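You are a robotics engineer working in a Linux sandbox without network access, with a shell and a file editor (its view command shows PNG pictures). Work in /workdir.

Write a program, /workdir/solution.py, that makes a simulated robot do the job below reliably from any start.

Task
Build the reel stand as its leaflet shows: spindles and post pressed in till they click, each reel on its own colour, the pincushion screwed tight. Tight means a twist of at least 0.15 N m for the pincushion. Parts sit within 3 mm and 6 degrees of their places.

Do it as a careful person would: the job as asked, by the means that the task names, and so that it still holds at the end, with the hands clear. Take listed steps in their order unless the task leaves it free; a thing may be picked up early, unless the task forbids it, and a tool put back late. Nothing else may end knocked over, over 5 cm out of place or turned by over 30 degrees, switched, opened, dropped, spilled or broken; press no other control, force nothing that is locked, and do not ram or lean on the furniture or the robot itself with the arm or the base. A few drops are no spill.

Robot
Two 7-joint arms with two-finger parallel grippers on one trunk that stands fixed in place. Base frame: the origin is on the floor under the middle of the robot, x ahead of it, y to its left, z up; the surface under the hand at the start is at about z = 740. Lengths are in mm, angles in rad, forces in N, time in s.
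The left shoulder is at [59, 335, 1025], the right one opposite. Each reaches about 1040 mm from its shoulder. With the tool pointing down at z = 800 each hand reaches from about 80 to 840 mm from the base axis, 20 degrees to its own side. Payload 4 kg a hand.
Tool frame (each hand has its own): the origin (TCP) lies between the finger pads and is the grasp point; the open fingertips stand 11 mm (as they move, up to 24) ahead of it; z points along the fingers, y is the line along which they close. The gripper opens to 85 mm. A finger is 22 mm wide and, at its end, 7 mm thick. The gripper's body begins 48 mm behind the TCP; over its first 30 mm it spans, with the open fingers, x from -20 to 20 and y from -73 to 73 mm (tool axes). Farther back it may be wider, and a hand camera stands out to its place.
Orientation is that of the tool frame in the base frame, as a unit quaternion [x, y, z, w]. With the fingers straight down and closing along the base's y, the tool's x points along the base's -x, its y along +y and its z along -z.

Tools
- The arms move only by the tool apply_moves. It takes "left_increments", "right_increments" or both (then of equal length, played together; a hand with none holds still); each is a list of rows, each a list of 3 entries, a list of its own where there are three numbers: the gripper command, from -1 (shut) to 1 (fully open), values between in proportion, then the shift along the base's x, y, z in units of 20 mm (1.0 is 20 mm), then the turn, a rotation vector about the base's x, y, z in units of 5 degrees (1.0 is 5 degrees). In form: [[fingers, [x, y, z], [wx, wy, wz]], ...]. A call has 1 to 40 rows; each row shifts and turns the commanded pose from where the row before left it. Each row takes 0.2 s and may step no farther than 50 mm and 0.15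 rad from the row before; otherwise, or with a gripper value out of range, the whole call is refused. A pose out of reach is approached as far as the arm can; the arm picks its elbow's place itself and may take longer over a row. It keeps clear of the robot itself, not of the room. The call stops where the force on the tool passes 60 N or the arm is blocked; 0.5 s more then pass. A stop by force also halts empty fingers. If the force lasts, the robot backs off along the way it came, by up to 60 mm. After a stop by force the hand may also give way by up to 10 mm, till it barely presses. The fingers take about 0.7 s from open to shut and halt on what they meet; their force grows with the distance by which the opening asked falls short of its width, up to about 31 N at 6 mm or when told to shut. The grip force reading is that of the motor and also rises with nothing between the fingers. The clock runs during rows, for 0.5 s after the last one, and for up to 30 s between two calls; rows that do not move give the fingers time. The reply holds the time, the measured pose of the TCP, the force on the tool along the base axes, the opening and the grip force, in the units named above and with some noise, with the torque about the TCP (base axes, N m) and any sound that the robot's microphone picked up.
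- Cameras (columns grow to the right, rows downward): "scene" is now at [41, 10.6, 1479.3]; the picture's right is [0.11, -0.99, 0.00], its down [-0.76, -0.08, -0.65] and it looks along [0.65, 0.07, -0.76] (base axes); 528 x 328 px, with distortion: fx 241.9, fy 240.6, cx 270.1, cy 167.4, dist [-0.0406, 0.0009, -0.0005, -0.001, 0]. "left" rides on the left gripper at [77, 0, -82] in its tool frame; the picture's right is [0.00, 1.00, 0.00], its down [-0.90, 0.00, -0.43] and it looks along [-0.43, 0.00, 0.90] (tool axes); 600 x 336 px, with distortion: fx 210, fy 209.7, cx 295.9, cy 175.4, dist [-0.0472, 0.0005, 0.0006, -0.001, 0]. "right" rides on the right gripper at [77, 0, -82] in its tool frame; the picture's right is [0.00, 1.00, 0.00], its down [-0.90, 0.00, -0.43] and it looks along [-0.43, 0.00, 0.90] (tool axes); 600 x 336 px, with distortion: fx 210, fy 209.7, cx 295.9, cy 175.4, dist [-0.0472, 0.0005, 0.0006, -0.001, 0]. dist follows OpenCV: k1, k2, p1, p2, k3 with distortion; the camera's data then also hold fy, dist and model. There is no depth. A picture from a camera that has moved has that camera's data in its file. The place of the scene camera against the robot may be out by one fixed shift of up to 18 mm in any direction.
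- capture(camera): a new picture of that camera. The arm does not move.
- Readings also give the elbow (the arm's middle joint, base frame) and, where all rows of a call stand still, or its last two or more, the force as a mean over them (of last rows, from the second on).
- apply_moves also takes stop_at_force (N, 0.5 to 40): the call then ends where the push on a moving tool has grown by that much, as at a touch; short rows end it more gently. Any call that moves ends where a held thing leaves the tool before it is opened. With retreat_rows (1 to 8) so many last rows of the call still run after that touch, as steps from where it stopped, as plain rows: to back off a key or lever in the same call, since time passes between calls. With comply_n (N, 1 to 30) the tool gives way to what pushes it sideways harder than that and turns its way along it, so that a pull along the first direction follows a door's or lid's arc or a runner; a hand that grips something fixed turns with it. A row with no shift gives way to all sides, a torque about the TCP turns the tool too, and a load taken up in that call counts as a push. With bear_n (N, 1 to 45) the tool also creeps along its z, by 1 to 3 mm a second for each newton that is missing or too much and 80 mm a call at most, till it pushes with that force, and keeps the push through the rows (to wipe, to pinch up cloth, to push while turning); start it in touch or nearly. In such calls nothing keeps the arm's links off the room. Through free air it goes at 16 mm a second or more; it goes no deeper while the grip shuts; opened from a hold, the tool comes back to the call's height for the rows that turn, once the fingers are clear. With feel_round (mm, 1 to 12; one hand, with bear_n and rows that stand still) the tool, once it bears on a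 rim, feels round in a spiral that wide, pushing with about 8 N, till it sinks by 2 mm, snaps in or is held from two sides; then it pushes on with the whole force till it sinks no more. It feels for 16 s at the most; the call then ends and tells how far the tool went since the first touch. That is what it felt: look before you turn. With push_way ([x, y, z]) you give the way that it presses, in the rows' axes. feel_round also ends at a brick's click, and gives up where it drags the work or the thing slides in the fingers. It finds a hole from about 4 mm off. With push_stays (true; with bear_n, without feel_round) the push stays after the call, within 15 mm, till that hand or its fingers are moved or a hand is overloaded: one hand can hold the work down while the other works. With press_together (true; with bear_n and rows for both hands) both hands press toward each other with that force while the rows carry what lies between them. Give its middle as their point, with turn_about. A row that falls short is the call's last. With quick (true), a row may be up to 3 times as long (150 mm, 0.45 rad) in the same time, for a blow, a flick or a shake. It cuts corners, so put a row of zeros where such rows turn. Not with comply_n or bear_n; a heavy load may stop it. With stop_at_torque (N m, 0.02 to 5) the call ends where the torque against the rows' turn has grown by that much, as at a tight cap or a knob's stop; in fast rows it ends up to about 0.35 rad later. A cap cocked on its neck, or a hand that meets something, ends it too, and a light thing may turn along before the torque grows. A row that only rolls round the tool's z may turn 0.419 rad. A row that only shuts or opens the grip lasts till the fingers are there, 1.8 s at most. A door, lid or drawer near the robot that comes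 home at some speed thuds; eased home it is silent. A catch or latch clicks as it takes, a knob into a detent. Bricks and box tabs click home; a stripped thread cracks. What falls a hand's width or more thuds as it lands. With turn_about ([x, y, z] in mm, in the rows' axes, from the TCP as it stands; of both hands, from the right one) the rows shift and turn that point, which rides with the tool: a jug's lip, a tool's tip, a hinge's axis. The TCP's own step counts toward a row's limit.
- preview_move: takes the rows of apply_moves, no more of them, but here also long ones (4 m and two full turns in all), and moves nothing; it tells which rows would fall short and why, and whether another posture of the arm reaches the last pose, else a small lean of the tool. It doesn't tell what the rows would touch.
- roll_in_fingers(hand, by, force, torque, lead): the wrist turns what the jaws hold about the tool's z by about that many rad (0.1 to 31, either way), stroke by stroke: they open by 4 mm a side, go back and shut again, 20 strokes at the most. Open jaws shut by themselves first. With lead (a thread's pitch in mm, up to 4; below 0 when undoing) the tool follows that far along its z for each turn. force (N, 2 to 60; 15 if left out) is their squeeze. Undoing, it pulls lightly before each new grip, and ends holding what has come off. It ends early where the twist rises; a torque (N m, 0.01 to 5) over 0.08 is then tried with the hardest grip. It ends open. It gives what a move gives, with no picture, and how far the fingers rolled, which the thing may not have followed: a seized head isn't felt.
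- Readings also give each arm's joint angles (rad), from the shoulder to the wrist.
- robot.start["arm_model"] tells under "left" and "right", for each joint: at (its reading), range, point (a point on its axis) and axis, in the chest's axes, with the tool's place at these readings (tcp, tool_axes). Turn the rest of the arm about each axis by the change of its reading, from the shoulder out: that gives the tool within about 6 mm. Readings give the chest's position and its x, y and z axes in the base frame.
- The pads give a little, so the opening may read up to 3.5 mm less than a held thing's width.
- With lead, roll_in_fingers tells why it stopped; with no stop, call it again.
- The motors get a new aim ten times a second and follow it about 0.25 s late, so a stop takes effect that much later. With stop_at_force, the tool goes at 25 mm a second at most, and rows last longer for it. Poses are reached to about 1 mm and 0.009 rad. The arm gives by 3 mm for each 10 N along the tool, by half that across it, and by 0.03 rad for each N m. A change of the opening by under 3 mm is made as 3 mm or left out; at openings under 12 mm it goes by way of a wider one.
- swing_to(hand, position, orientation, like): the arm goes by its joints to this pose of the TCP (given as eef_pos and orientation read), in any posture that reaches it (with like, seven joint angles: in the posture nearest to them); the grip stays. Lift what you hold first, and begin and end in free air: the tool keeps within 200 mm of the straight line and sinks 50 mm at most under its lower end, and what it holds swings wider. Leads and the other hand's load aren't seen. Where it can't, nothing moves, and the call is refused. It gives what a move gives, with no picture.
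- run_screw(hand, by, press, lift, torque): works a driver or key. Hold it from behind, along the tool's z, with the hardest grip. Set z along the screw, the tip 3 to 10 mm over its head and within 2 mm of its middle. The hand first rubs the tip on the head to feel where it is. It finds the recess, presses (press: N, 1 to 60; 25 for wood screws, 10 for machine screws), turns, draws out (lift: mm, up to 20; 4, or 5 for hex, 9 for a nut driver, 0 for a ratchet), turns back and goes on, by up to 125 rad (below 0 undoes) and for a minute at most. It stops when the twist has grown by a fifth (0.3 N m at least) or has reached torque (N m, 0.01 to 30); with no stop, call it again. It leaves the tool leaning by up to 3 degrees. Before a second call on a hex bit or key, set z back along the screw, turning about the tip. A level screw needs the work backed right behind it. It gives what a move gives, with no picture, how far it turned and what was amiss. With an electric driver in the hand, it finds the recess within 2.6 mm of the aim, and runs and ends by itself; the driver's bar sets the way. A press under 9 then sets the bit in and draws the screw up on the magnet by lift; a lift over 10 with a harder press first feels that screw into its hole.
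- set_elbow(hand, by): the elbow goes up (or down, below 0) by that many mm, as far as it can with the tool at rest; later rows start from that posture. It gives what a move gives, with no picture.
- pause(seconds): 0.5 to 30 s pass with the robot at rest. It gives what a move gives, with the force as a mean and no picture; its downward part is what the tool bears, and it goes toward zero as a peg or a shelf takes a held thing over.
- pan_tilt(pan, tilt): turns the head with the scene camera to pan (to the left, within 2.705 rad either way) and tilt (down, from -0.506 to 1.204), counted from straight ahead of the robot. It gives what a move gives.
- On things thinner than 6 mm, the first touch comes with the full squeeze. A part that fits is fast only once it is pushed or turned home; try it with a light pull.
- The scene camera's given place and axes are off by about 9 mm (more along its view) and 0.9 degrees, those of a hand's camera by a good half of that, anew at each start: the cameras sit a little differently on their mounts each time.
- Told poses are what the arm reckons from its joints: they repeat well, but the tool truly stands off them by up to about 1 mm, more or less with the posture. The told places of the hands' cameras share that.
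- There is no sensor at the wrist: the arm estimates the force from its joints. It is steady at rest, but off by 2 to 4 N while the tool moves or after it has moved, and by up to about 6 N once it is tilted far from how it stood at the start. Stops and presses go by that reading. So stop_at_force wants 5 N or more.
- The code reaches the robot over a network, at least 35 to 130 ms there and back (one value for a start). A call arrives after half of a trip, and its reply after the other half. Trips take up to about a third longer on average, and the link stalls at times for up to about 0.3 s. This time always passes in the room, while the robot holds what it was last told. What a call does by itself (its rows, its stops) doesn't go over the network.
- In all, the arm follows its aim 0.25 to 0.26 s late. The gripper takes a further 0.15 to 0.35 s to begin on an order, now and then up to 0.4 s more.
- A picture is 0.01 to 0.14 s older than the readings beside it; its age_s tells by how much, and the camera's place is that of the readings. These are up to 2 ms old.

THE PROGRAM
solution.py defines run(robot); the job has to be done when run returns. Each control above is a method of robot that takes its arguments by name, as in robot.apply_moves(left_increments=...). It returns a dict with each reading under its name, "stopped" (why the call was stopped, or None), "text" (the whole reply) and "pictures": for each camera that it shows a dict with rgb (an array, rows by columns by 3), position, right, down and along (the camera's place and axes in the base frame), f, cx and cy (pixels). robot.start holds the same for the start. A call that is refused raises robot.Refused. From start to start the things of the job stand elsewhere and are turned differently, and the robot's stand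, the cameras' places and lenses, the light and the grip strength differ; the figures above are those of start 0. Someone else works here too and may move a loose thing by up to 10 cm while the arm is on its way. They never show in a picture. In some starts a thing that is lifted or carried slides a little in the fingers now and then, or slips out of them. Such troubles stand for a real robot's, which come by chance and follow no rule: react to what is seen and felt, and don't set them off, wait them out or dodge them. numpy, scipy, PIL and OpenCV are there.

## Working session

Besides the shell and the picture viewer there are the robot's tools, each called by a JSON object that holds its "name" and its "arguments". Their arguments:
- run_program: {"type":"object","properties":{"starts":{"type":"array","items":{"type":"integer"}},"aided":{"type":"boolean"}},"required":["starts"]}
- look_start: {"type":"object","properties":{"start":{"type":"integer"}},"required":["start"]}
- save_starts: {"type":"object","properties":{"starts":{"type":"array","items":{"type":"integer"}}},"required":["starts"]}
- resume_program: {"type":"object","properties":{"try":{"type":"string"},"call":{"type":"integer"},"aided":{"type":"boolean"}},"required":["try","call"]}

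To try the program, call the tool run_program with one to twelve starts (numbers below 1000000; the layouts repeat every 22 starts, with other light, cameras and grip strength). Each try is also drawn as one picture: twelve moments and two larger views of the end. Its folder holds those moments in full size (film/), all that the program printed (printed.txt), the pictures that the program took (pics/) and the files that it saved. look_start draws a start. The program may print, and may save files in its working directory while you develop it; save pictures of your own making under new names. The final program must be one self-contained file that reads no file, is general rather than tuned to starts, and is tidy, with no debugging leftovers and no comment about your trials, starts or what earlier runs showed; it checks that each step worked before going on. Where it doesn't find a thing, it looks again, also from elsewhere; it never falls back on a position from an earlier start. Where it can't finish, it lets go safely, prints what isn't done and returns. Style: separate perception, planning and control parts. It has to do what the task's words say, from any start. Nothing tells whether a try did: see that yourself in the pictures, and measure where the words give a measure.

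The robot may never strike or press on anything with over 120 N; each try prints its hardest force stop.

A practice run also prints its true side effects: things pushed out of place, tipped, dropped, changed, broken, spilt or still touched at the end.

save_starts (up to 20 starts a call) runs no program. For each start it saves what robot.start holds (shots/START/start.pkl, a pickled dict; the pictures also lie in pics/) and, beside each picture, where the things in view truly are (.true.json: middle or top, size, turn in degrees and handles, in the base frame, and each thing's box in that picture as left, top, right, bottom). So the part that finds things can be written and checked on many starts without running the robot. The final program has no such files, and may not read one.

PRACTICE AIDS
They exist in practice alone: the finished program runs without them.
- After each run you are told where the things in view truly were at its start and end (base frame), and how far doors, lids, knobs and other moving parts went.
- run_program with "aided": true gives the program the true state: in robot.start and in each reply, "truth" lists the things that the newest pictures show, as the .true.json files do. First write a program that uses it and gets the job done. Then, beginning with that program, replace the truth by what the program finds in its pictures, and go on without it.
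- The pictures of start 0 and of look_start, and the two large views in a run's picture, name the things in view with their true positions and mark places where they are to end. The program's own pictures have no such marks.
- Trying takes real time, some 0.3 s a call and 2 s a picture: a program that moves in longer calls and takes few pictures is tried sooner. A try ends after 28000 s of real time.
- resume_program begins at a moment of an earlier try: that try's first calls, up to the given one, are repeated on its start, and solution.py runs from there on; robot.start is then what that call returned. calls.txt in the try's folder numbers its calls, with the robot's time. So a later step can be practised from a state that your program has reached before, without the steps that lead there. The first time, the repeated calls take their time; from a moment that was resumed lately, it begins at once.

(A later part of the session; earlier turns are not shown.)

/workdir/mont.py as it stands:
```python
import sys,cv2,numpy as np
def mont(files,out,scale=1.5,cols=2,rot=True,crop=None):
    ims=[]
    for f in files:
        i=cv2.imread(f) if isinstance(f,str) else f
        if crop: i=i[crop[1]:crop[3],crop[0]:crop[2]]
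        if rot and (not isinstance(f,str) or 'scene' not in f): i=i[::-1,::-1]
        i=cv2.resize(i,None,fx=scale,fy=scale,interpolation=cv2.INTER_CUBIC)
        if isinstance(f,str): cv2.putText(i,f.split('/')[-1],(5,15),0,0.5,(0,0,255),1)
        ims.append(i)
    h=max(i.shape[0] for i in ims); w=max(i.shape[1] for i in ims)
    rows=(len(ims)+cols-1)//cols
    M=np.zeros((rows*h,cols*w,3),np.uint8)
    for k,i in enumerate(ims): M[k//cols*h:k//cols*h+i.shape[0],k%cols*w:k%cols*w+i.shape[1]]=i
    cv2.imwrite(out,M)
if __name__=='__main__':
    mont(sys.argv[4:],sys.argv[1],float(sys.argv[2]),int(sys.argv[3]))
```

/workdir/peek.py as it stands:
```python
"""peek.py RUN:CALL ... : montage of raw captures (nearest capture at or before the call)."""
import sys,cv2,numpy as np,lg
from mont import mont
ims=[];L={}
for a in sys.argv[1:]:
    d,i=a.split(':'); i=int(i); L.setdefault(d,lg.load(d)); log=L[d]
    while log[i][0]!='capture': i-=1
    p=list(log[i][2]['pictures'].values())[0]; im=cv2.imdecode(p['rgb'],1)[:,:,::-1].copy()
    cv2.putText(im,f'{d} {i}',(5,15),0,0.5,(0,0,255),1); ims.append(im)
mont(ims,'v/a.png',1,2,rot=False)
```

```bash
cd /workdir && cat src/g_job.py
```

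```text
# ======================================================================================
# Control: the job
# ======================================================================================

SEARCH_ORDER = ("disc", "cushion", "reel", "bobbin", "post")
# How far a part goes down from where it meets its peg or hole.
ENGAGED = {"spindle": BASE_TOP - HOLE_FLOOR, "reel": HOLE_FLOOR + SPINDLE_LENGTH - BASE_TOP,
           "post": TENON_TOP - BASE_TOP, "disc": POST_NECK - POST_SHOULDER,
           "bobbin": DISC_HEIGHT - DISC_PLATE, "cushion": THREAD_LENGTH}
# The forces (N) with which a push fit is pressed while it is still in the fingers.
PUSH_FITS = {"spindle": (18, 30), "post": (22,)}
LOOSE_FITS = ("reel", "disc", "bobbin")
# The cushion is turned in strokes of several steps, till the twist has grown by TIGHT (N m).
STEP = 14.0
STROKE = 6 * STEP
TIGHT = 0.3
# Offsets for one attempt after another: at a seat, at a hole of the rack, and of the views of the table.
SEAT_OFFSETS = [(0, 0), (0, 0), (-3, 0), (3, 0)]
RACK_OFFSETS = [(0, 0), (-3, 0), (3, 0), (0, -3), (0, 3), (-6, 0), (6, 0)]
VIEW_SHIFTS = (0, 0, -60, 60, 0, -30, 30)


class Builder:
    def __init__(self, robot):
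        self.robot = robot
        self.arms = {side: Arm(robot, side) for side in ("left", "right")}
        self.arm = self.arms["left"]
        self.base = self.rack = self.table = self.hues = self.origin = None
        self.loose, self.slots, self.twists = [], [], []
        self.failed_rightings = 0

    @property
    def mounted(self):
        return [slot.part for slot in self.slots if slot.part]

    @property
    def things(self):
        return [thing for thing in [self.base, self.rack] + self.loose + self.mounted if thing]

    @property
    def reaches(self):
        return {side: arm.reach for side, arm in self.arms.items()}

    def missing(self, kind):
        return [slot for slot in self.slots if slot.kind == kind and not slot.part]

    # ---- getting about -----------------------------------------------------------------

    def travel(self, arm, goal):
        """Goes up, across over everything on the way, and down to the goal."""
        if (is_askew(arm.pose) or is_askew(goal)) and (goal.rot * arm.pose.rot.inv()).magnitude() > 0.3:
            self.travel(arm, arm.reach.aloft(arm.pose.rot))
            arm.swing(arm.reach.aloft(goal.rot))
        height = safe_height(arm.pose.pos, goal.pos, max(arm.hang(), arm.hang(goal)), self.things)
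        arm.rise(height)
        over = goal.shifted(max(0, height - goal.pos[2]) * UP)
        try:
            arm.move(over)
        except Trouble:
            if arm.stopped or (arm.held and not arm.holds()):
                raise
            aside = 70 * UP - 60 * heading(arm.reach.bearing(arm.pose.pos))
            arm.move(arm.pose.shifted(aside))
            arm.swing(over.shifted(aside))
            arm.move(over)
        arm.move(goal, pace=25)

    def look_from(self, arm, goal):
        height = safe_height(goal.pos, goal.pos, arm.hang(goal), self.things)
        self.travel(arm, goal.shifted(max(0, height - goal.pos[2]) * UP))
        return arm.look()

    def park(self, arm):
        if not arm.parked:
            self.travel(arm, Pose(np.array([540, arm.sign * 440, TABLE_Z + 250]), hand_turn(0, 15)))
            arm.parked = True

    def use(self, side):
        """Gives one arm the room, with the other out of its way."""
        self.park(self.arms["right" if side == "left" else "left"])
        self.arm = self.arms[side]
        return self.arm

    # ---- looking round -----------------------------------------------------------------

    def sweep_views(self, arm, shift=0.0):
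        """Pictures of the arm's half of the table from three places."""
        arm.rise(TABLE_Z + 200)
        arm.ask_opening(85)
        return [self.look_from(arm, Pose(np.array([x - abs(shift), arm.sign * y + shift, TABLE_Z + 245]),
                                         hand_turn(arm.sign * yaw, 25)))
                for x, y, yaw in ((610, 350, 0), (710, 320, 0), (640, 160, -15))]

    def base_views(self, arm, base, yaws):
        bearing = arm.reach.bearing(base.pos)
        return [self.look_from(arm, viewpoint(base(BASE_TOP * UP), bearing + yaw, 30, 290)) for yaw in yaws]

    def calibrated_views(self, arm):
        """Sets the mount of the arm's camera; gives the views taken for that and the base's pose."""
        views = []
        for shift, yaws in ((0, (-35, 35)), (-70, (-20, 20)), (70, (-50, 0))):
            views += self.sweep_views(arm, shift)
            base = spot_base(views)
            if base is not None:
                views += self.base_views(arm, base, yaws)
                arm.mount, base, error = calibrate(views, base)
                if error < 0.3:
                    return views, base
        raise Trouble(f"the {arm.side} camera doesn't find the base")

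    def survey(self):
        for arm in self.arms.values():
            arm.swing(Pose(np.array([610, arm.sign * 350, TABLE_Z + 245]), hand_turn(0, 25)))
        views, _ = self.calibrated_views(self.arms["right"])
        more, base = self.calibrated_views(self.use("left"))
        views += more
        self.base = Thing("base", align_with_tenon(views, base))
        self.slots = list_slots(self.base)
        self.table = find_table(views, self.base.pose)
        self.hues = thread_hues(views, self.base.pose)
        self.take_stock(views)

    def take_stock(self, views, lost=None):
        """Finds all that is still to be mounted, with a thorough search for the lost kind."""
        self.loose = []
        self.rack = find_rack(views) or self.rack
        for kind in SEARCH_ORDER:
            if self.missing(kind):
                self.loose += find_things(views, kind, len(self.missing(kind)), self.table, self.things, kind == lost)
        if self.rack:
            self.loose += find_spindles(views, self.rack, len(self.missing("spindle")), self.table,
                                        self.things, lost == "spindle")
        reels = [thing for thing in self.loose if thing.kind == "reel"]
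        if reels:
            free = {slot.ring: self.hues[slot.ring] for slot in self.missing("reel")}
            name_reels(views, reels, free, self.things)

    def look_again(self, kind, shift):
        """Looks over the whole table anew, for things that aren't where they were."""
        views = []
        for side in sorted(self.arms, key=lambda side: side != self.arm.side):
            views += self.sweep_views(self.use(side), shift)
        self.seek_stand(nearest_views(views, self.base.top, 2))
        self.take_stock(views, kind)

    def seek_stand(self, views):
        pose, met = find_stand(views, self.base, self.mounted)
        if met > SURE:
            self.move_stand(pose)

    def track_stand(self, view, turns=(0,)):
        """Brings the poses of the base and of all on it up to date; tells whether the view shows it."""
        held = [Thing(self.arm.held.kind, view.tool * self.arm.held.pose)] if self.arm.held else []
        pose, met = fit_stand([view], self.base, self.mounted, self.loose + held, turns)
        if met > SURE:
            self.move_stand(pose)
        return met > SURE

    def move_stand(self, pose):
        change = pose * self.base.pose.inv()
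        for thing in [self.base] + self.mounted:
            thing.pose = change * thing.pose

    # ---- taking a thing ----------------------------------------------------------------

    def confirm(self, arm, thing, reach):
        """Measures a thing from close by, and tells how far it stands from where it was thought."""
        view, before = arm.look(), thing.top
        if thing.kind == "spindle" and not thing.lies:
            pose, met = settle_spindle(view, thing, reach)
        else:
            pose, met = settle([view], thing, reach, self.things)
        if met < (0.3 if thing.kind == "post" else SURE):
            raise Trouble(f"the {thing.kind} isn't where it was")
        thing.pose = pose
        return np.linalg.norm(thing.top - before)

    def seize(self, arm, thing, grasp, width, opening):
        """Comes down over a thing and grips it; grasp gives the tool's pose for where it is by now."""
        above = max(thing.top[2] + 14 - (grasp().pos[2] - arm.hang(grasp())), 30) * UP
        arm.ask_opening(opening)
        self.travel(arm, grasp().shifted(above))
        self.confirm(arm, thing, 9)
        arm.move(grasp().shifted(above), within=1.5)
        for pace, radius in ((5, 0), (3, 0), (3, 2), (3, 3)):
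            if arm.off(grasp()) > 2.5:
                if radius:
                    arm.wiggle(radius)
                arm.feel_to(grasp(), pace)
        if arm.pose.pos[2] - grasp().pos[2] > 2.5:
            raise Trouble(f"the fingers met something beside the {thing.kind}")
        if not thing.lies and self.confirm(arm, thing, 4) > 3:
            raise Trouble(f"the {thing.kind} has moved")
        arm.move(grasp(), within=1.5)
        arm.grip(thing, width)
        self.loose.remove(thing)

    def take(self, thing, slot):
        grip = GRIPS[thing.kind]
        plan = plan_transfer(self.reaches, thing, slot.seat, self.things, self.table,
                             STROKE / 2 if thing.kind == "cushion" else 0)
        if plan is None:
            raise Trouble(f"no arm reaches the {thing.kind}")
        arm = self.use(plan.side)
        pads = plan.hold.inv()(PAD_MIDDLE)[2]

        def grasp():
            yaw = plan.yaw + (wrap(thing.pose.yaw - plan.yaw, 90) if thing.kind in SYMMETRY else 0)
            return upright(thing.pose(pads * UP) - pads * UP, yaw) * plan.hold.inv()

        self.seize(arm, thing, grasp, grip.width, grip.opening)
        arm.held.pose = centred_hold(arm.pose, thing.pose, pads)
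        self.origin = upright(thing.pose.pos, (arm.pose * arm.held.pose).yaw)
        arm.rise(arm.pose.pos[2] + 26, pace=9)
        return arm

    def set_down(self, arm, place):
        """Lowers the held thing to a place, feeling for the hole in the rack, and lets go."""
        tool = place * arm.held.pose.inv()
        into_rack = arm.held.kind == "spindle" and place.tilt < 45
        self.travel(arm, tool.shifted(36 * UP))
        for offset in RACK_OFFSETS:
            arm.rise(tool.pos[2] + 30, pace=10)
            arm.move(tool.shifted(turn(tool.yaw).apply([*offset, 30])), pace=10, within=1)
            arm.feel_down(tool.pos[2] - 2, 2)
            print(len(self.robot.log), "set down", arm.held.kind, offset, round(arm.pose.pos[2] - tool.pos[2], 1))  # DEBUG
            if not into_rack or arm.pose.pos[2] - tool.pos[2] < 6:
                break
        else:
            raise Trouble("the spindle doesn't go into the rack")
        arm.release()
        arm.rise(arm.pose.pos[2] + 60, pace=10)

    # ---- a thing that has fallen over --------------------------------------------------

    def inspect(self, thing):
        """Measures a fallen thing from close by; tells whether it is really there."""
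        arm = self.use("left" if thing.middle[1] > 0 else "right")
        bearing, aside = arm.reach.bearing(thing.middle), thing.pose.rot.apply([0, 45, 0])
        views = [self.look_from(arm, viewpoint(thing.middle + way * aside, bearing + 30 * way, 25, 150))
                 for way in (-1, 0, 1)]
        thing.pose, met = settle_fallen(views, thing, self.things)
        print(len(self.robot.log), "inspect", thing.kind, thing.middle.round(), round(met, 2))  # DEBUG
        if thing.kind == "spindle":
            thing.pose = dome_first(views, thing, self.base.pose.pos - self.rack.pose.pos)
        return met > SURE

    def right(self, thing):
        """Stands a lying thing up, if need be after laying it in a better place; gives the plan that did it."""
        for _ in range(2):
            plans = plan_righting(self.reaches, thing, self.things, self.table)
            if not plans:
                break
            plan = plans[self.failed_rightings % len(plans)]
            print(len(self.robot.log), "right", thing.kind, thing.middle.round(), plan.side, round(plan.cost, 1), "lean", round((plan.start * plan.grasp).tilt - 180), plan.width, "to", plan.goal.pos.round(), round(plan.goal.tilt))  # DEBUG
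            arm, hold, thing.pose = self.use(plan.side), plan.grasp.inv(), plan.start
            self.failed_rightings += 1
            self.seize(arm, thing, lambda: thing.pose * plan.grasp, plan.width, plan.opening)
            arm.held.pose = hold.shifted((arm.held.middle - replace(thing, pose=hold).middle) * [1, 0, 1])
            self.origin, thing.pose = arm.pose * arm.held.pose, plan.goal
            arm.rise(arm.pose.pos[2] + 26, pace=9)
            self.set_down(arm, plan.goal)
            self.loose.append(thing)
            self.failed_rightings = 0
            if not thing.lies:
                return plan
        return None

    def descend(self, arm, tool, opening):
        arm.ask_opening(opening)
        self.travel(arm, tool.shifted(60 * UP))
        arm.feel_to(tool, 5)

    def stands_on_foot(self, spindle):
        """Looks from close by which end of a spindle in the rack is up."""
        arm, grip = self.use("left" if spindle.top[1] > 0 else "right"), GRIPS["spindle"]
        hold = nominal_hold("spindle", grip.pitch, grip.heights[0])
        others = [thing for thing in self.things if thing is not spindle]
        _, yaw = best_stance(arm.reach, "spindle", spindle.pose, hold, others, self.table, 60)
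        self.descend(arm, upright(spindle.pose.pos, yaw) * hold.inv(), grip.opening)
        return shows_dome(arm.look(), spindle)

    def stand_up(self, thing):
        """Stands a fallen thing up again; a spindle that is then on its head is laid back and taken anew."""
        if not self.inspect(thing):
            self.loose.remove(thing)
            return
        plan = self.right(thing)
        if plan and thing.kind == "spindle" and not self.stands_on_foot(thing):
            arm = self.use(plan.side)
            self.descend(arm, plan.goal * plan.grasp, plan.opening)
            arm.grip(thing, plan.width)
            arm.rise(arm.pose.pos[2] + 26, pace=9)
            self.set_down(arm, self.origin)
            thing.pose = replace(thing, pose=self.origin).end_for_end
            self.right(thing)

    # ---- putting it on the stand -------------------------------------------------------

    def gauge(self, arm):
        """Touches the base's top with the held spindle's foot, to learn how far it has slid."""
        level = self.base.pose.pos[2] + BASE_TOP - 0.5
        arm.feel_down(arm.pose.pos[2] - (arm.pose * arm.held.pose).pos[2] + level - 12, 1.5)
        foot = arm.pose * arm.held.pose
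        print(len(self.robot.log), "gauged", round(level - foot.pos[2], 1))  # DEBUG
        arm.held.pose = arm.pose.inv() * foot.shifted((level - foot.pos[2]) * UP)

    def aim(self, arm, slot, yaw, in_doubt):
        """Looks at the held thing and its seat from just above; gives the tool's seated pose."""
        part = arm.held

        def seated():
            turned = wrap(slot.seat.yaw - yaw, 90) if part.kind in SYMMETRY else 0
            return upright(slot.seat.pos, yaw + turned) * part.pose.inv()

        lift = ENGAGED[part.kind] + 30
        back = -16 * heading(yaw) if part.kind == "spindle" else 0
        ungauged = part.kind == "spindle"
        for _ in range(3):
            self.travel(arm, seated().shifted(lift * UP + back))
            view = arm.look()
            hold, met = fit_held(view, part.kind, part.pose)
            slid = np.linalg.norm(hold.pos - part.pose.pos) > 2.5
            print(f"{len(self.robot.log) - 1} {part.kind} {met:.2f}", np.round(turn(-view.tool.yaw).apply((view.tool * hold).pos - (view.tool * part.pose).pos), 1)) if met < 0.5 or slid else 0  # DEBUG
            if not self.track_stand(view):
                self.seek_stand(self.base_views(arm, self.base.pose, (0,)))
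            elif ungauged and (slid or in_doubt):
                self.gauge(arm)
                ungauged = False
            else:
                break
        else:
            raise Trouble("the stand isn't where it was")
        if met > 0.3:
            part.pose = hold
        if part.kind == "bobbin":
            disc = slot.carrier.part
            pose, met = settle([view], disc, 2, self.things + [Thing("bobbin", view.tool * part.pose)])
            if met > SURE:
                disc.pose = pose
        return seated()

    @staticmethod
    def catch_thread(arm):
        """Gives the held cushion a short turn under a light push; tells whether the thread took."""
        start, axis = arm.pose, (arm.pose * arm.held.pose).pos
        arm.follow(*(start.turned(turn(-angle), axis).shifted(-3 * UP) for angle in range(0, 31, 5)),
                   bearing=True)
        arm.ease()
        if arm.is_held_down():
            return True
        arm.move(start)
        return False

    def start_on_seat(self, arm, slot, yaw):
        """Brings the held thing onto its peg or into its hole; gives the tool's seated pose."""
        depth, clicks = ENGAGED[slot.kind], arm.clicks
        for attempt, offset in enumerate(SEAT_OFFSETS):
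            seated = self.aim(arm, slot, yaw, attempt == 1).shifted(turn(yaw).apply([*offset, 0]))
            arm.move(seated.shifted((depth + (20 if slot.kind == "disc" else 10)) * UP), pace=10, within=1.5)
            for radius in (0, 1.5, 2.5):
                if radius:
                    print(f"{len(self.robot.log)} wiggle {slot.kind} {radius} at {arm.pose.pos[2] - seated.pos[2] - depth:.1f}") if radius > 2 else 0  # DEBUG
                    arm.wiggle(radius)
                arm.feel_to(seated.shifted((depth - 12) * UP), 1.5)
                inside = seated.pos[2] + depth - arm.pose.pos[2] > 7 or arm.clicks > clicks
                if self.catch_thread(arm) if slot.kind == "cushion" else inside:
                    return seated
            arm.rise(seated.pos[2] + depth + 12, pace=10)
        raise Trouble(f"the {slot.kind} doesn't go onto its seat")

    @staticmethod
    def slide_home(arm, seated):
        """Lowers the held thing along its peg."""
        arm.feel_down(seated.pos[2] - 1, 4)
        if arm.pose.pos[2] - seated.pos[2] > 3:
            print("high", arm.held.kind, round(arm.pose.pos[2] - seated.pos[2], 1))  # DEBUG
            arm.wiggle(1.5)
            arm.feel_down(seated.pos[2] - 1, 4)

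    def sits(self, arm, part):
        """Looks whether a part is where it was left, and measures it."""
        for yaw in (None, -25, 25):
            view = arm.look() if yaw is None else \
                self.look_from(arm, viewpoint(part.top, arm.reach.bearing(part.top) + yaw, 25, 170))
            self.track_stand(view)
            pose, met = settle([view], part, 3, self.things)
            if met > SURE and np.linalg.norm(pose.pos - part.pose.pos) < 2.5:
                part.pose = pose
                return True
            print(len(self.robot.log) - 1, "doubt", part.kind, np.round(pose.pos - part.pose.pos, 1), round(met, 2))  # DEBUG
        return False

    def insert(self, arm, slot):
        """Brings the held thing onto its seat and as far home as the fingers can."""
        part, clicks = arm.held, arm.clicks
        sweep = 15 if part.kind == "cushion" else 0
        _, yaw = best_stance(arm.reach, part.kind, slot.seat, part.pose, self.things, self.table, 60, sweep)
        seated = self.start_on_seat(arm, slot, yaw + sweep)
        for force in PUSH_FITS.get(part.kind, ()):
            if arm.clicks == clicks:
                arm.feel_down(min(seated.pos[2], arm.pose.pos[2]) - force / SPRING, 2, force)
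        if part.kind in LOOSE_FITS:
            self.slide_home(arm, seated)

    def put(self, arm, slot):
        """Mounts the held thing and looks whether it sits, also if it has slipped out right over its seat."""
        part, clicks = arm.held, arm.clicks
        try:
            self.insert(arm, slot)
        except Trouble:
            if arm.holds() or np.linalg.norm(((arm.pose * part.pose).pos - slot.seat.pos)[:2]) > 5:
                raise
        arm.release()
        part.pose = slot.seat.shifted((part.kind == "cushion") * THREAD_LENGTH * UP)
        arm.rise(part.top[2] + arm.hang() + 35, pace=15)
        clicked = part.kind in PUSH_FITS and arm.clicks > clicks
        slot.part, slot.home = part, clicked or part.kind in LOOSE_FITS
        if not self.sits(arm, part) and not clicked:
            slot.part, slot.home = None, False
            raise Trouble(f"the {part.kind} isn't on its seat")

    # ---- making it fast ----------------------------------------------------------------

    def press_on_top(self, part):
        """Presses a push fit home with shut fingers; tells whether it clicked."""
        arm, clicks = self.arm, self.arm.clicks
        tool = pressing_pose(arm.reach, part.top)
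        arm.set_opening(0)
        if np.linalg.norm(arm.pose.pos[:2] - tool.pos[:2]) > 50:
            self.look_from(arm, viewpoint(part.top, arm.reach.bearing(part.top), 25, 170))
        arm.move(tool.shifted(20 * UP), pace=15)
        for force in (28, 42):
            if arm.clicks == clicks:
                arm.feel_to(tool.shifted(-(force / SPRING + 3) * UP), 2, force)
        arm.move(tool.shifted(35 * UP), pace=15)
        arm.set_opening(60)
        print(len(self.robot.log), "pressed on", part.kind, arm.clicks > clicks)  # DEBUG
        self.sits(arm, part)
        return arm.clicks > clicks

    def tighten(self, slot):
        """Turns the cushion down its thread, stroke by stroke; tells whether it came tight.

        The hand bears down meanwhile, so that the stand doesn't turn along. The twist is read after
        each step of a stroke and set against what the arm has read while the cushion ran freely.
        """
        arm, part, twists = self.arm, slot.part, self.twists
        hold, yaw = screwing_stance(arm.reach, part, self.things, self.table, STROKE / 2)
        arm.ask_opening(GRIPS["cushion"].opening)

        def turns_left():
            return THREAD_LENGTH / THREAD_LEAD - len(twists) * STEP / 360

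        def tools(push=0.0):
            height = max(turns_left(), 0) * THREAD_LEAD - push / SPRING
            return [upright(slot.seat.pos + height * UP, yaw + STROKE / 2 - angle) * hold.inv()
                    for angle in np.arange(0, STROKE + 1, STEP)]

        self.travel(arm, tools()[0].shifted(45 * UP))
        arm.feel_to(tools()[0], 5)
        while turns_left() > -3:
            arm.grip(part, GRIPS["cushion"].width)
            first, *steps = tools(push=10)
            arm.follow(first, pace=5, bearing=True)
            for tool in steps:
                arm.follow(tool, bearing=True)
                twists.append(arm.twist)
                if turns_left() < 0.2 and np.mean(twists[-2:]) - np.median(twists) > TIGHT:
                    print(len(self.robot.log), "tight", len(twists) * STEP, np.round(twists[-5:] - np.median(twists), 2), round(np.max(np.convolve(twists[:-6] - np.median(twists), [0.5, 0.5])), 2))  # DEBUG
                    arm.ease()
                    arm.release()
                    return True
            arm.ease()
            arm.release()
            arm.follow(*tools()[-2::-1])
        return False

    # ---- the whole job -----------------------------------------------------------------

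    def let_go(self):
        """Frees the hand: a loose thing goes back to its place or else straight down, a mounted one stays."""
        arm = self.arm
        with suppress(Trouble):
            if arm.held and arm.holds() and not (arm.held.kind == "cushion" and arm.is_held_down()):
                try:
                    self.set_down(arm, self.origin)
                except Trouble:
                    if arm.held and arm.holds():
                        arm.feel_down(TABLE_Z, 4)
        if arm.held:
            arm.release()

    def fill(self, slot):
        """Fits the part for one slot; after any trouble it frees the hand, looks round and tries anew."""
        lost = False
        for attempt, shift in enumerate(VIEW_SHIFTS):
            try:
                if lost:
                    self.let_go()
                    self.look_again(slot.kind, shift)
                    lost = False
                for thing in [thing for thing in self.loose if thing.lies]:
                    self.stand_up(thing)
                if not slot.part:
                    self.put(self.take(choose(self.loose, slot, attempt), slot), slot)
                if not slot.home:
                    slot.home = self.tighten(slot) if slot.kind == "cushion" else self.press_on_top(slot.part)
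                if slot.home:
                    return
            except (Trouble, self.robot.Refused) as trouble:
                print(f"Looking again: {trouble}")
                print("  at", len(self.robot.log))  # DEBUG
                lost = True
        raise Trouble(f"the {slot.kind} couldn't be fitted")

    def build(self):
        self.survey()
        for slot in self.slots:
            self.fill(slot)

    def withdraw(self):
        for step in [self.let_go] + [partial(self.park, arm) for arm in self.arms.values()]:
            try:
                step()
            except (Trouble, self.robot.Refused) as trouble:
                print(f"While withdrawing: {trouble}")


def run(robot):
    builder = Builder(robot)
    try:
        builder.build()
    except (Trouble, robot.Refused) as trouble:
        left = Counter(slot.kind for slot in builder.slots if not slot.home)
        print(f"Stopped: {trouble}. Not done:", ", ".join(f"{n} x {kind}" for kind, n in left.items()) or "all")
    finally:
        builder.withdraw()
```

```bash
cd /workdir && cat src/f_arm.py
```

```text
# ======================================================================================
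# Control: one arm
# ======================================================================================

POSTURE = [0.0, 0.5, 0.0, 1.8, 0.0, 0.45]  # the first six joints (rad) with the elbow up
TOUCH = 6.0  # the least push (N) that tells a touch
SPRING = 1.15  # the push (N) for each mm that the tool is sent past a touch


class Arm:
    def __init__(self, robot, side):
        self.robot, self.side = robot, side
        self.sign = 1 if side == "left" else -1
        self.mount = np.zeros(6)
        self.fingers = 1.0
        self.held, self.width, self.ajar = None, 0.0, 85.0
        self.parked = False
        self.clicks = 0
        self.read(robot.start)
        self.aim = self.pose
        model = robot.start["arm_model"][side]
        joints = np.array(model["point"], float)
        shoulder = robot.start["chest position"] + joints[1] @ np.array(robot.start["chest axes"])
        links = np.linalg.norm(np.diff([*joints[1:6:2], model["tcp"]], axis=0), axis=1)
        self.reach = Reach(shoulder, links[0] + links[1], links[2])

    def read(self, reply):
        self.pose = Pose(np.array(reply[f"{self.side}_eef_pos"], float),
                         Rotation.from_quat(reply[f"{self.side}_orientation"]))
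        self.opening = float(np.clip(reply[f"{self.side}_gripper_width"], 0, 85))
        self.twist = reply[f"{self.side}_torque"][2]
        self.stopped = reply["stopped"]
        self.fell_short = "out of reach" in reply["text"]
        self.listen(reply)

    def listen(self, reply):
        self.clicks += any(sound in str(reply.get("heard")) for sound in ("snap", "click"))

    def look(self):
        reply = self.robot.capture(camera=self.side)
        self.listen(reply)
        return View(reply["pictures"][self.side], self.pose, self.opening, self.mount)

    def follow(self, *poses, pace=40.0, bearing=False, **options):
        """Goes through the poses, pace mm a row at most, and makes sure that a held thing came along.

        Rows count from the commanded pose, which lies off the measured one while the arm is
        bearing on something.
        """
        rows = []
        for start, goal in zip((self.aim,) + poses, poses):
            shift, swing = goal.pos - start.pos, np.degrees((goal.rot * start.rot.inv()).as_rotvec())
            count = int(np.ceil(max(np.linalg.norm(shift) / pace, np.linalg.norm(swing) / 8, 1)))
            rows += [[self.fingers, (shift / count / 20).tolist(), (swing / count / 5).tolist()]] * count
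        for first in range(0, len(rows), 40):
            self.read(self.robot.apply_moves(**{f"{self.side}_increments": rows[first:first + 40]},
                                             **options))
            if self.stopped or self.fell_short:
                break
        bearing = bearing and not (self.stopped or self.fell_short) and self.off(poses[-1]) > 1.8
        self.aim, self.parked = poses[-1] if bearing else self.pose, False
        if self.held and not self.holds():
            raise Trouble(f"the {self.held.kind} has left the fingers")

    def holds(self):
        return abs(self.opening - self.width) < 4

    def off(self, goal):
        """How far the tool is from a pose, counting a degree as a millimetre."""
        return max(np.linalg.norm(goal.pos - self.pose.pos),
                   np.degrees((goal.rot * self.pose.rot.inv()).magnitude()))

    def move(self, goal, pace=40.0, within=3.0):
        """Goes straight to a pose through free air."""
        for _ in range(3):
            if self.off(goal) < min(within, 1.0):
                break
            self.follow(goal, pace=pace)
            if self.stopped:
                raise Trouble(f"the {self.side} arm was stopped: {self.stopped}")
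            if self.off(goal) < within:
                break
        if self.off(goal) > 3.0:
            raise Trouble(f"the {self.side} arm fell short by {self.off(goal):.0f} mm")

    def swing(self, goal):
        """Goes to a pose by the joints, which also gives the arm its usual posture."""
        for roll in (0.0, 2.8, -2.8):
            with suppress(self.robot.Refused):
                self.read(self.robot.swing_to(hand=self.side, position=goal.pos.tolist(),
                                              orientation=goal.rot.as_quat().tolist(), like=POSTURE + [roll]))
                self.aim, self.parked = self.pose, False
                return
        raise Trouble(f"the {self.side} arm finds no way to swing")

    def feel_to(self, goal, pace, force=TOUCH):
        """Goes straight toward a pose till the push grows by force, and eases off there."""
        self.follow(goal, pace=pace, bearing=True, stop_at_force=force)
        self.ease()

    def feel_down(self, height, pace, force=TOUCH):
        self.feel_to(self.pose.shifted((height - self.pose.pos[2]) * UP), pace, force)

    def ease(self):
        if self.aim is not self.pose:
            self.follow(self.pose)

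    def wiggle(self, radius):
        """Bears down lightly and goes once round a small circle, so that a part slips off a rim."""
        down = self.pose.shifted(-4.5 * UP)
        ways = heading(self.pose.yaw + np.arange(180, 571, 30.0))
        self.follow(down, *(down.shifted(radius * way) for way in ways), down, bearing=True)
        self.ease()

    def is_held_down(self):
        """Tries with a light pull whether the held thing is fast."""
        start = self.pose
        self.follow(start.shifted(5 * UP), pace=3, bearing=True)
        fast = self.pose.pos[2] - start.pos[2] < 2.8
        self.follow(start)
        return fast

    def rise(self, height, pace=30.0):
        """Goes straight up to that height, or as near to it as the arm reaches."""
        for up in np.arange(height - self.pose.pos[2], 1, -10):
            if self.reach.margin(self.pose.shifted(up * UP)) > -10:
                self.move(self.pose.shifted(up * UP), pace)
                break

    def hang(self, tool=None):
        """How far the fingers and what they hold reach below the tool's origin."""
        tool = tool or self.pose
        below = tool.pos[2] - tool(hand_points(0))[:, 2].min()
        return max(below, tool.pos[2] - (tool * self.held.pose).pos[2] + 8) if self.held else below

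    def ask_opening(self, opening):
        """Sets the opening that the fingers take during the next move."""
        self.held = None
        self.fingers = float(np.clip(opening / 42.5 - 1, -1, 1))

    def set_opening(self, opening):
        self.ask_opening(opening)
        self.follow(self.pose)

    def grip(self, thing, width):
        """Shuts the fingers on a thing of that width."""
        self.width, self.ajar = width, (self.fingers + 1) * 42.5
        self.set_opening(0)
        if not self.holds():
            self.release()
            raise Trouble(f"the fingers missed the {thing.kind}")
        self.held = replace(thing, pose=self.pose.inv() * thing.pose)

    def release(self):
        """Opens the fingers as far as they were before the grip."""
        self.set_opening(self.ajar)
```

```bash
cd /workdir && ls runs/040_start145 | head; cat runs/040_start145/printed.txt | tail -30; python peek.py 040_start145:388 040_start145:412 040_start145:421
```

```text
calls.txt
film
film.png
log.pkl
pics
printed.txt
solution.py
Looking again: no post stands in sight
  at 246
Looking again: the right arm fell short by 5 mm
  at 399
Looking again: no cushion stands in sight
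  at 422
Looking again: no cushion stands in sight
  at 435
Looking again: no cushion stands in sight
  at 449
Looking again: no cushion stands in sight
  at 465
Looking again: no cushion stands in sight
  at 482
Looking again: no cushion stands in sight
  at 501
Stopped: the cushion couldn't be fitted. Not done: 1 x cushion
```

View /workdir/v/a.png

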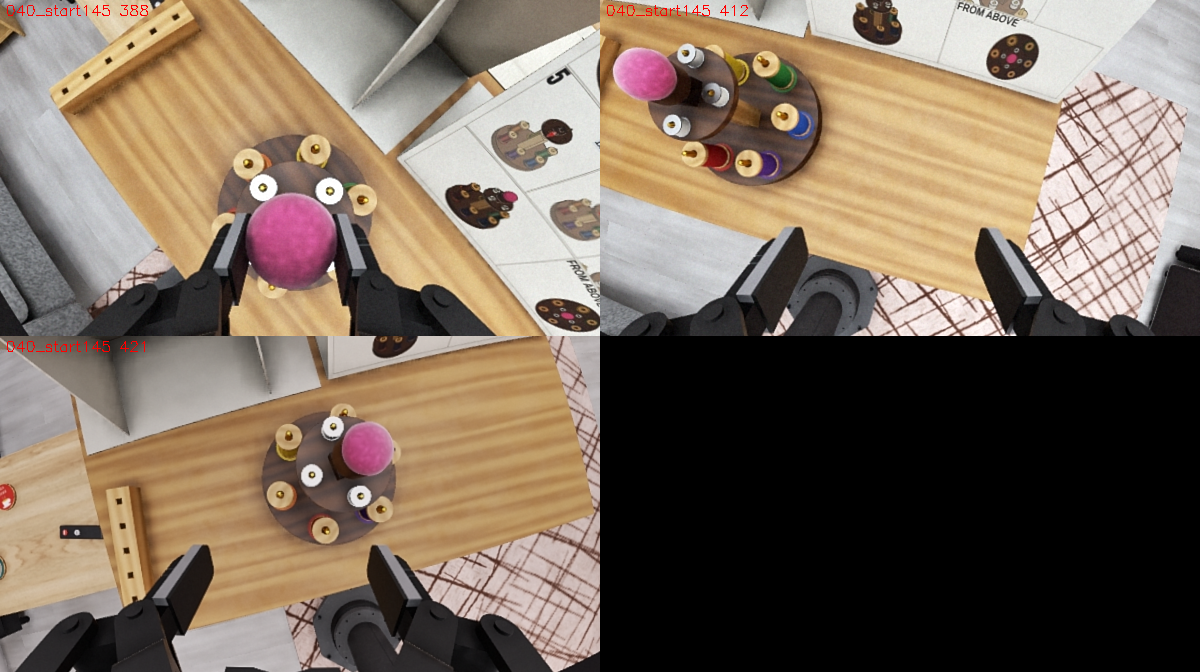

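```bash
cd /workdir && cat lg.py; for r in runs/039_* runs/040_* ; do b=$(basename $r); [ -f $r/log.pkl ] && echo "== $b" && python lg.py $b 0 2000 'catch_thread|start_on_seat>feel_to' | grep -B1 -A3 'catch_thread$' | cut -c1-75 ; done 2>&1 | head -170
```

```text
import pickle,sys,numpy as np,re
np.set_printoptions(suppress=True,precision=1,linewidth=200)
from scipy.spatial.transform import Rotation
def load(d): return pickle.load(open(f'/workdir/runs/{d}/log.pkl','rb'))
def line(i,e):
    n,kw,r,w=e
    w=w.replace('>follow','').replace('fill>','')
    if 'refused' in r: return f"{i} {n} REFUSED {r['refused'][:200]} {w}"
    if n=='capture': return f"{i} capture {kw['camera']} {w}"
    side='left' if ('left_increments' in kw or kw.get('hand')=='left') else 'right'
    rows=kw.get(side+'_increments')
    opt={k:v for k,v in kw.items() if k.startswith('stop') or k in('bear_n','feel_round')}
    R=Rotation.from_quat(r[side+'_orientation']); z=R.apply([0,0,1]); x=R.apply([1,0,0])
    a=lambda k:','.join(f'{v:.1f}' for v in r[side+k])
    return f"{i} t{r['t']:.0f} {side[0]} {'' if rows else n}{len(rows) if rows else ''} {list(opt.values()) or ''} p{a('_eef_pos')} y{np.degrees(np.arctan2(x[1],x[0])):.0f} F{a('_ft_force')} w{r[side+'_gripper_width']} {'STOP' if r['stopped'] else ''} {r.get('heard','')} {w}"
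if __name__=='__main__':
    L=load(sys.argv[1]); a,b=(int(x) for x in sys.argv[2:4]) if len(sys.argv)>3 else (1,len(L))
    pat=sys.argv[4] if len(sys.argv)>4 else ''
    for i in range(a,min(b,len(L))):
        s=line(i,L[i])
        if re.search(pat,s): print(s)
== 039_start33
396 t575 r 15 [6.0] p710.2,76.6,918.0 y48 F-1.5,0.0,0.7 w44.0 STOP  put>ins
397 t578 r 7  p707.8,80.5,917.6 y18 F1.6,-1.3,0.4 w44.0   put>insert>start_
398 t578 r 1  p707.6,80.6,917.6 y18 F2.9,-1.6,-2.3 w44.0   put>insert>start
399 t579 r 2  p707.5,80.6,917.8 y18 F3.1,-3.0,-8.1 w44.0   put>insert>start
400 t580 r 1  p707.7,80.7,917.6 y18 F1.4,-4.7,-3.9 w44.0   put>insert>start
== 039_start34
377 t588 r 15 [6.0] p708.5,-71.3,918.2 y37 F1.9,-0.9,1.2 w43.8 STOP  put>in
378 t590 r 7  p707.4,-68.0,918.1 y7 F1.7,-2.1,2.7 w43.8   put>insert>start_
379 t590 r 1  p707.4,-68.0,918.1 y7 F3.1,-2.7,-0.3 w43.8   put>insert>start
380 t592 r 2  p706.6,-67.2,918.8 y7 F1.5,-1.7,-6.9 w43.8   put>insert>start
381 t592 r 1  p708.0,-67.7,918.3 y7 F1.6,-2.3,-4.3 w43.8   put>insert>start
== 039_start35
386 t595 r 15 [6.0] p696.1,76.8,918.1 y48 F2.4,-0.8,0.2 w44.4 STOP  put>ins
387 t597 r 7  p694.0,80.6,917.9 y19 F0.4,-2.1,5.0 w44.4   put>insert>start_
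388 t598 r 1  p693.9,80.6,917.9 y19 F3.2,-0.9,1.2 w44.4   put>insert>start_
389 t599 r 2  p694.0,80.6,918.1 y19 F2.7,-0.3,-6.8 w44.4   put>insert>start
390 t600 r 1  p694.8,80.0,917.8 y19 F3.3,-1.9,-3.5 w44.4   put>insert>start
== 039_start36
376 t559 r 15 [6.0] p682.1,22.9,918.5 y45 F-0.5,0.7,-0.1 w43.6 STOP  put>in
377 t561 r 7  p680.7,25.3,918.2 y15 F-2.2,-2.1,4.1 w43.6   put>insert>start
378 t562 r 1  p680.7,25.3,918.2 y15 F-0.8,-1.6,0.5 w43.6   put>insert>start
379 t563 r 2  p680.0,26.2,918.5 y15 F0.3,0.3,-9.2 w43.6   put>insert>start_
380 t563 r 1  p680.7,27.1,918.3 y15 F-0.3,2.2,-4.9 w43.6   put>insert>start
== 039_start37
377 t608 r 15 [6.0] p683.2,-19.5,918.2 y42 F3.0,-0.3,2.8 w44.1 STOP  put>in
378 t610 r 7  p682.3,-17.0,918.0 y12 F-2.1,-3.2,5.6 w44.1   put>insert>star
379 t610 r 1  p682.3,-17.0,918.1 y12 F-1.7,-2.9,2.2 w44.1   put>insert>star
380 t612 r 2  p682.8,-17.2,918.5 y12 F-0.2,-1.6,-6.5 w44.1   put>insert>sta
381 t612 r 1  p682.8,-17.0,918.0 y12 F-0.1,-2.6,-2.6 w44.1   put>insert>sta
== 039_start38
391 t611 r 15 [6.0] p707.2,-47.5,921.2 y39 F-0.7,-1.5,0.2 w44.9 STOP  put>i
392 t613 r 7  p705.8,-45.6,918.1 y9 F-1.3,-1.1,-0.5 w44.9   put>insert>star
393 t614 r 2  p705.2,-44.4,918.6 y9 F-1.4,0.0,-9.4 w44.9   put>insert>start
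394 t614 r 1  p705.7,-44.4,918.3 y9 F-3.7,-1.7,-5.2 w44.9   put>insert>star
== 039_start39
386 t607 r 15 [6.0] p684.0,-26.8,917.8 y41 F1.0,0.6,1.5 w44.0 STOP  put>ins
387 t609 r 7  p682.9,-23.8,917.5 y12 F-2.5,-1.1,4.8 w44.0   put>insert>star
388 t610 r 1  p682.9,-23.7,917.6 y12 F-1.1,-1.2,0.9 w44.0   put>insert>star
389 t611 r 2  p682.7,-23.1,917.9 y12 F1.9,1.0,-7.4 w44.0   put>insert>start
390 t612 r 1  p684.3,-24.2,917.6 y11 F2.2,-1.7,-2.3 w44.0   put>insert>star
== 039_start40
386 t599 r 15 [6.0] p624.7,-57.9,917.8 y42 F-0.3,0.0,0.6 w43.1 STOP  put>in
387 t601 r 7  p623.6,-55.4,917.8 y12 F-0.6,-1.0,3.8 w43.1   put>insert>star
388 t602 r 1  p623.7,-55.5,917.8 y11 F-1.3,0.2,0.0 w43.1   put>insert>start
389 t602 r 2  p624.1,-55.8,918.4 y11 F0.8,-0.1,-10.7 w43.1   put>insert>sta
390 t603 r 1  p624.4,-54.8,917.8 y12 F-0.5,0.1,-7.0 w43.1   put>insert>star
== 039_start41
422 t673 r 15 [6.0] p724.5,-120.9,917.8 y33 F-0.8,0.8,1.1 w44.0 STOP  put>i
423 t675 r 7  p723.5,-117.7,917.5 y3 F2.6,1.1,2.3 w44.0   put>insert>start_
424 t676 r 1  p723.5,-117.6,917.5 y3 F4.1,1.0,-0.2 w44.0   put>insert>start
425 t677 r 2  p723.2,-118.2,917.7 y3 F3.2,0.6,-7.5 w44.0   put>insert>start
426 t678 r 1  p723.3,-118.1,917.6 y3 F1.0,-0.5,-3.9 w44.0   put>insert>star
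== 039_start42
410 t628 r 15 [6.0] p715.1,52.8,918.2 y46 F-1.4,-0.5,0.8 w44.2 STOP  put>in
411 t630 r 7  p712.7,56.6,918.0 y16 F1.1,-2.5,2.2 w44.2   put>insert>start_
412 t631 r 1  p712.8,56.6,918.0 y16 F1.1,-1.8,-0.6 w44.2   put>insert>start
413 t632 r 2  p711.2,56.8,918.8 y16 F1.6,-1.3,-6.7 w44.2   put>insert>start
414 t633 r 1  p711.3,56.2,918.3 y16 F-2.0,-2.2,-4.8 w44.2   put>insert>star
== 039_start43
404 t615 r 15 [6.0] p699.7,-17.7,917.6 y41 F0.9,1.6,-0.3 w44.4 STOP  put>in
405 t617 r 7  p698.3,-14.7,917.6 y11 F-1.4,0.5,3.2 w44.4   put>insert>start
406 t618 r 1  p698.2,-14.8,917.6 y11 F-0.3,1.0,-0.3 w44.4   put>insert>star
407 t619 r 2  p698.1,-14.6,917.7 y11 F0.2,0.4,-9.0 w44.4   put>insert>start
408 t620 r 1  p698.3,-13.4,917.2 y11 F-1.1,1.6,-5.0 w44.4   put>insert>star
== 039_start44
382 t610 r 15 [6.0] p710.1,-3.0,918.7 y43 F1.7,-1.5,2.0 w43.6 STOP  put>ins
383 t612 r 7  p708.3,-0.2,918.5 y12 F1.7,-1.5,4.5 w43.6   put>insert>start_
384 t613 r 1  p708.3,-0.2,918.6 y12 F1.9,-0.7,1.4 w43.6   put>insert>start_
385 t614 r 2  p707.9,-0.5,918.6 y12 F2.0,-0.2,-7.1 w43.6   put>insert>start
386 t615 r 1  p708.3,-0.5,918.4 y12 F-0.9,-1.6,-3.6 w43.6   put>insert>star
== 040_start1054
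379 t569 r 15 [6.0] p713.0,56.2,918.6 y46 F-0.9,-0.3,-0.7 w44.0 STOP  put>i
380 t571 r 7  p710.7,59.7,918.3 y16 F1.8,0.1,4.6 w44.0   put>insert>start_o
381 t572 r 1  p710.8,59.8,918.3 y16 F1.5,0.4,2.0 w44.0   put>insert>start_o
382 t573 r 2  p710.3,59.7,918.6 y17 F1.0,1.2,-6.0 w44.0   put>insert>start_
383 t574 r 1  p711.1,59.3,918.4 y17 F0.2,-0.6,-2.8 w44.0   put>insert>start
== 040_start1155
418 t645 r 15 [6.0] p710.9,77.1,918.6 y48 F-1.1,-0.8,2.2 w43.7 STOP  put>in
419 t646 r 7  p708.2,81.1,918.3 y18 F0.6,-4.6,5.0 w43.7   put>insert>start_
420 t647 r 1  p708.1,81.0,918.3 y18 F2.3,-2.9,2.1 w43.7   put>insert>start_
421 t648 r 2  p707.3,81.1,918.7 y18 F3.3,-2.6,-2.8 w43.7   put>insert>start
422 t649 r 1  p708.1,81.1,918.2 y18 F0.9,-3.5,1.1 w43.7   put>insert>start_
== 040_start1256
388 t586 r 15 [6.0] p699.1,-77.3,918.5 y37 F-0.1,-0.7,1.4 w43.2 STOP  put>i
389 t588 r 7  p697.9,-74.0,918.4 y7 F-3.2,-3.2,6.2 w43.2   put>insert>start
390 t589 r 1  p697.8,-74.2,918.4 y7 F-1.0,-1.9,1.5 w43.2   put>insert>start
391 t590 r 2  p697.8,-75.0,918.9 y7 F-0.5,-1.7,-7.4 w43.2   put>insert>star
392 t591 r 1  p698.8,-72.6,918.7 y7 F1.7,1.1,-0.7 w43.2   put>insert>start_
== 040_start145
391 t597 r 16 [6.0] p696.7,78.8,918.7 y48 F-2.4,-0.8,-3.4 w44.5 STOP  put>i
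392 t598 r 7  p694.9,82.6,919.0 y18 F-4.1,-2.3,1.0 w44.5   put>insert>start
393 t599 r 1  p695.0,82.5,919.1 y18 F-3.2,-1.2,-4.3 w44.5   put>insert>star
394 t600 r 2  p696.8,82.4,922.3 y18 F-0.6,-1.7,-12.4 w44.5   put>insert>sta
395 t601 r 1  p696.7,82.3,919.3 y18 F-0.5,-2.4,-9.3 w44.5   put>insert>star
== 040_start246
385 t618 r 15 [6.0] p724.2,-99.8,918.0 y35 F-0.3,-1.5,0.5 w44.5 STOP  put>i
386 t620 r 7  p722.9,-96.9,917.9 y5 F-1.9,-2.3,4.9 w44.5   put>insert>start
387 t621 r 1  p722.8,-96.9,917.9 y5 F-0.7,-2.1,1.5 w44.5   put>insert>start
388 t622 r 2  p722.7,-97.0,918.3 y5 F-0.2,-1.0,-7.4 w44.5   put>insert>star
389 t623 r 1  p723.6,-97.5,918.3 y5 F-1.9,-3.2,-2.9 w44.5   put>insert>star
== 040_start347
392 t594 r 15 [6.0] p684.9,-25.7,918.1 y41 F-2.0,-0.1,1.5 w44.0 STOP  put>i
393 t596 r 7  p683.4,-22.7,918.0 y12 F-2.4,-3.5,2.5 w44.0   put>insert>star
394 t597 r 1  p683.4,-22.6,918.0 y12 F-1.5,-2.4,-0.2 w44.0   put>insert>sta
395 t598 r 2  p682.8,-21.4,918.7 y12 F-0.8,-1.1,-7.7 w44.0   put>insert>sta
396 t598 r 1  p684.3,-22.2,918.2 y12 F-1.4,-2.6,-4.0 w44.0   put>insert>sta
== 040_start448
384 t610 r 15 [6.0] p700.9,-13.5,918.5 y42 F-1.8,-3.0,-1.5 w44.4 STOP  put>
385 t612 r 7  p699.6,-11.2,918.4 y12 F-0.1,-2.4,2.4 w44.4   put>insert>star
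386 t613 r 1  p699.7,-11.2,918.4 y12 F-0.4,-1.8,-0.2 w44.4   put>insert>sta
387 t614 r 2  p698.9,-10.3,918.9 y12 F-0.9,-2.0,-8.7 w44.4   put>insert>sta
388 t614 r 1  p699.7,-11.2,918.7 y12 F-4.0,-3.2,-4.6 w44.4   put>insert>sta
== 040_start549
== 040_start650
382 t564 r 15 [6.0] p708.7,-71.9,918.4 y37 F0.1,-0.4,0.5 w43.6 STOP  put>in
383 t566 r 7  p707.7,-68.7,918.0 y7 F-0.8,-0.6,3.5 w43.6   put>insert>start
384 t567 r 1  p707.7,-68.7,918.0 y7 F0.4,-0.3,0.6 w43.6   put>insert>start_
385 t568 r 2  p707.5,-68.9,918.1 y7 F0.9,-0.9,-8.4 w43.6   put>insert>start
386 t569 r 1  p708.4,-69.2,918.1 y7 F-2.6,-2.0,-3.3 w43.6   put>insert>star
== 040_start751
457 t716 r 15 [6.0] p703.0,-4.9,918.0 y42 F0.0,-0.8,-0.1 w44.1 STOP  put>in
458 t718 r 7  p701.9,-2.4,918.0 y13 F2.4,-2.7,4.1 w44.1   put>insert>start_
459 t719 r 1  p702.0,-2.3,918.0 y13 F2.0,-3.2,0.8 w44.1   put>insert>start_
460 t720 r 2  p701.5,-2.1,918.3 y13 F2.8,-2.7,-5.8 w44.1   put>insert>start
461 t720 r 1  p700.8,-0.4,918.0 y13 F-2.2,-2.1,-3.5 w44.1   put>insert>star
== 040_start852
408 t640 r 15 [6.0] p709.5,-50.6,918.8 y39 F1.9,-0.5,0.7 w44.9 STOP  put>in
409 t642 r 7  p708.4,-47.6,918.6 y9 F0.9,0.1,3.2 w44.9   put>insert>start_o
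410 t642 r 1  p708.3,-47.7,918.7 y9 F2.1,0.7,-0.2 w44.9   put>insert>start_
411 t643 r 2  p707.9,-47.8,918.8 y9 F2.7,1.0,-9.1 w44.9   put>insert>start_
412 t644 r 1  p708.4,-47.7,918.7 y9 F0.5,-0.3,-4.1 w44.9   put>insert>start
== 040_start953
374 t579 r 16 [6.0] p699.2,-17.2,917.1 y42 F-1.0,-5.3,2.5 w44.5 STOP  put>i
375 t582 r 7  p697.7,-13.6,917.2 y12 F-0.6,-3.0,3.4 w44.5   put>insert>star
376 t582 r 1  p697.7,-13.6,917.2 y12 F0.2,-3.1,-0.2 w44.5   put>insert>star
377 t583 r 2  p696.0,-12.2,917.7 y12 F-0.5,-1.4,-8.0 w44.5   put>insert>sta
378 t584 r 1  p697.7,-11.9,917.3 y12 F0.3,1.8,-5.9 w44.5   put>insert>start
```

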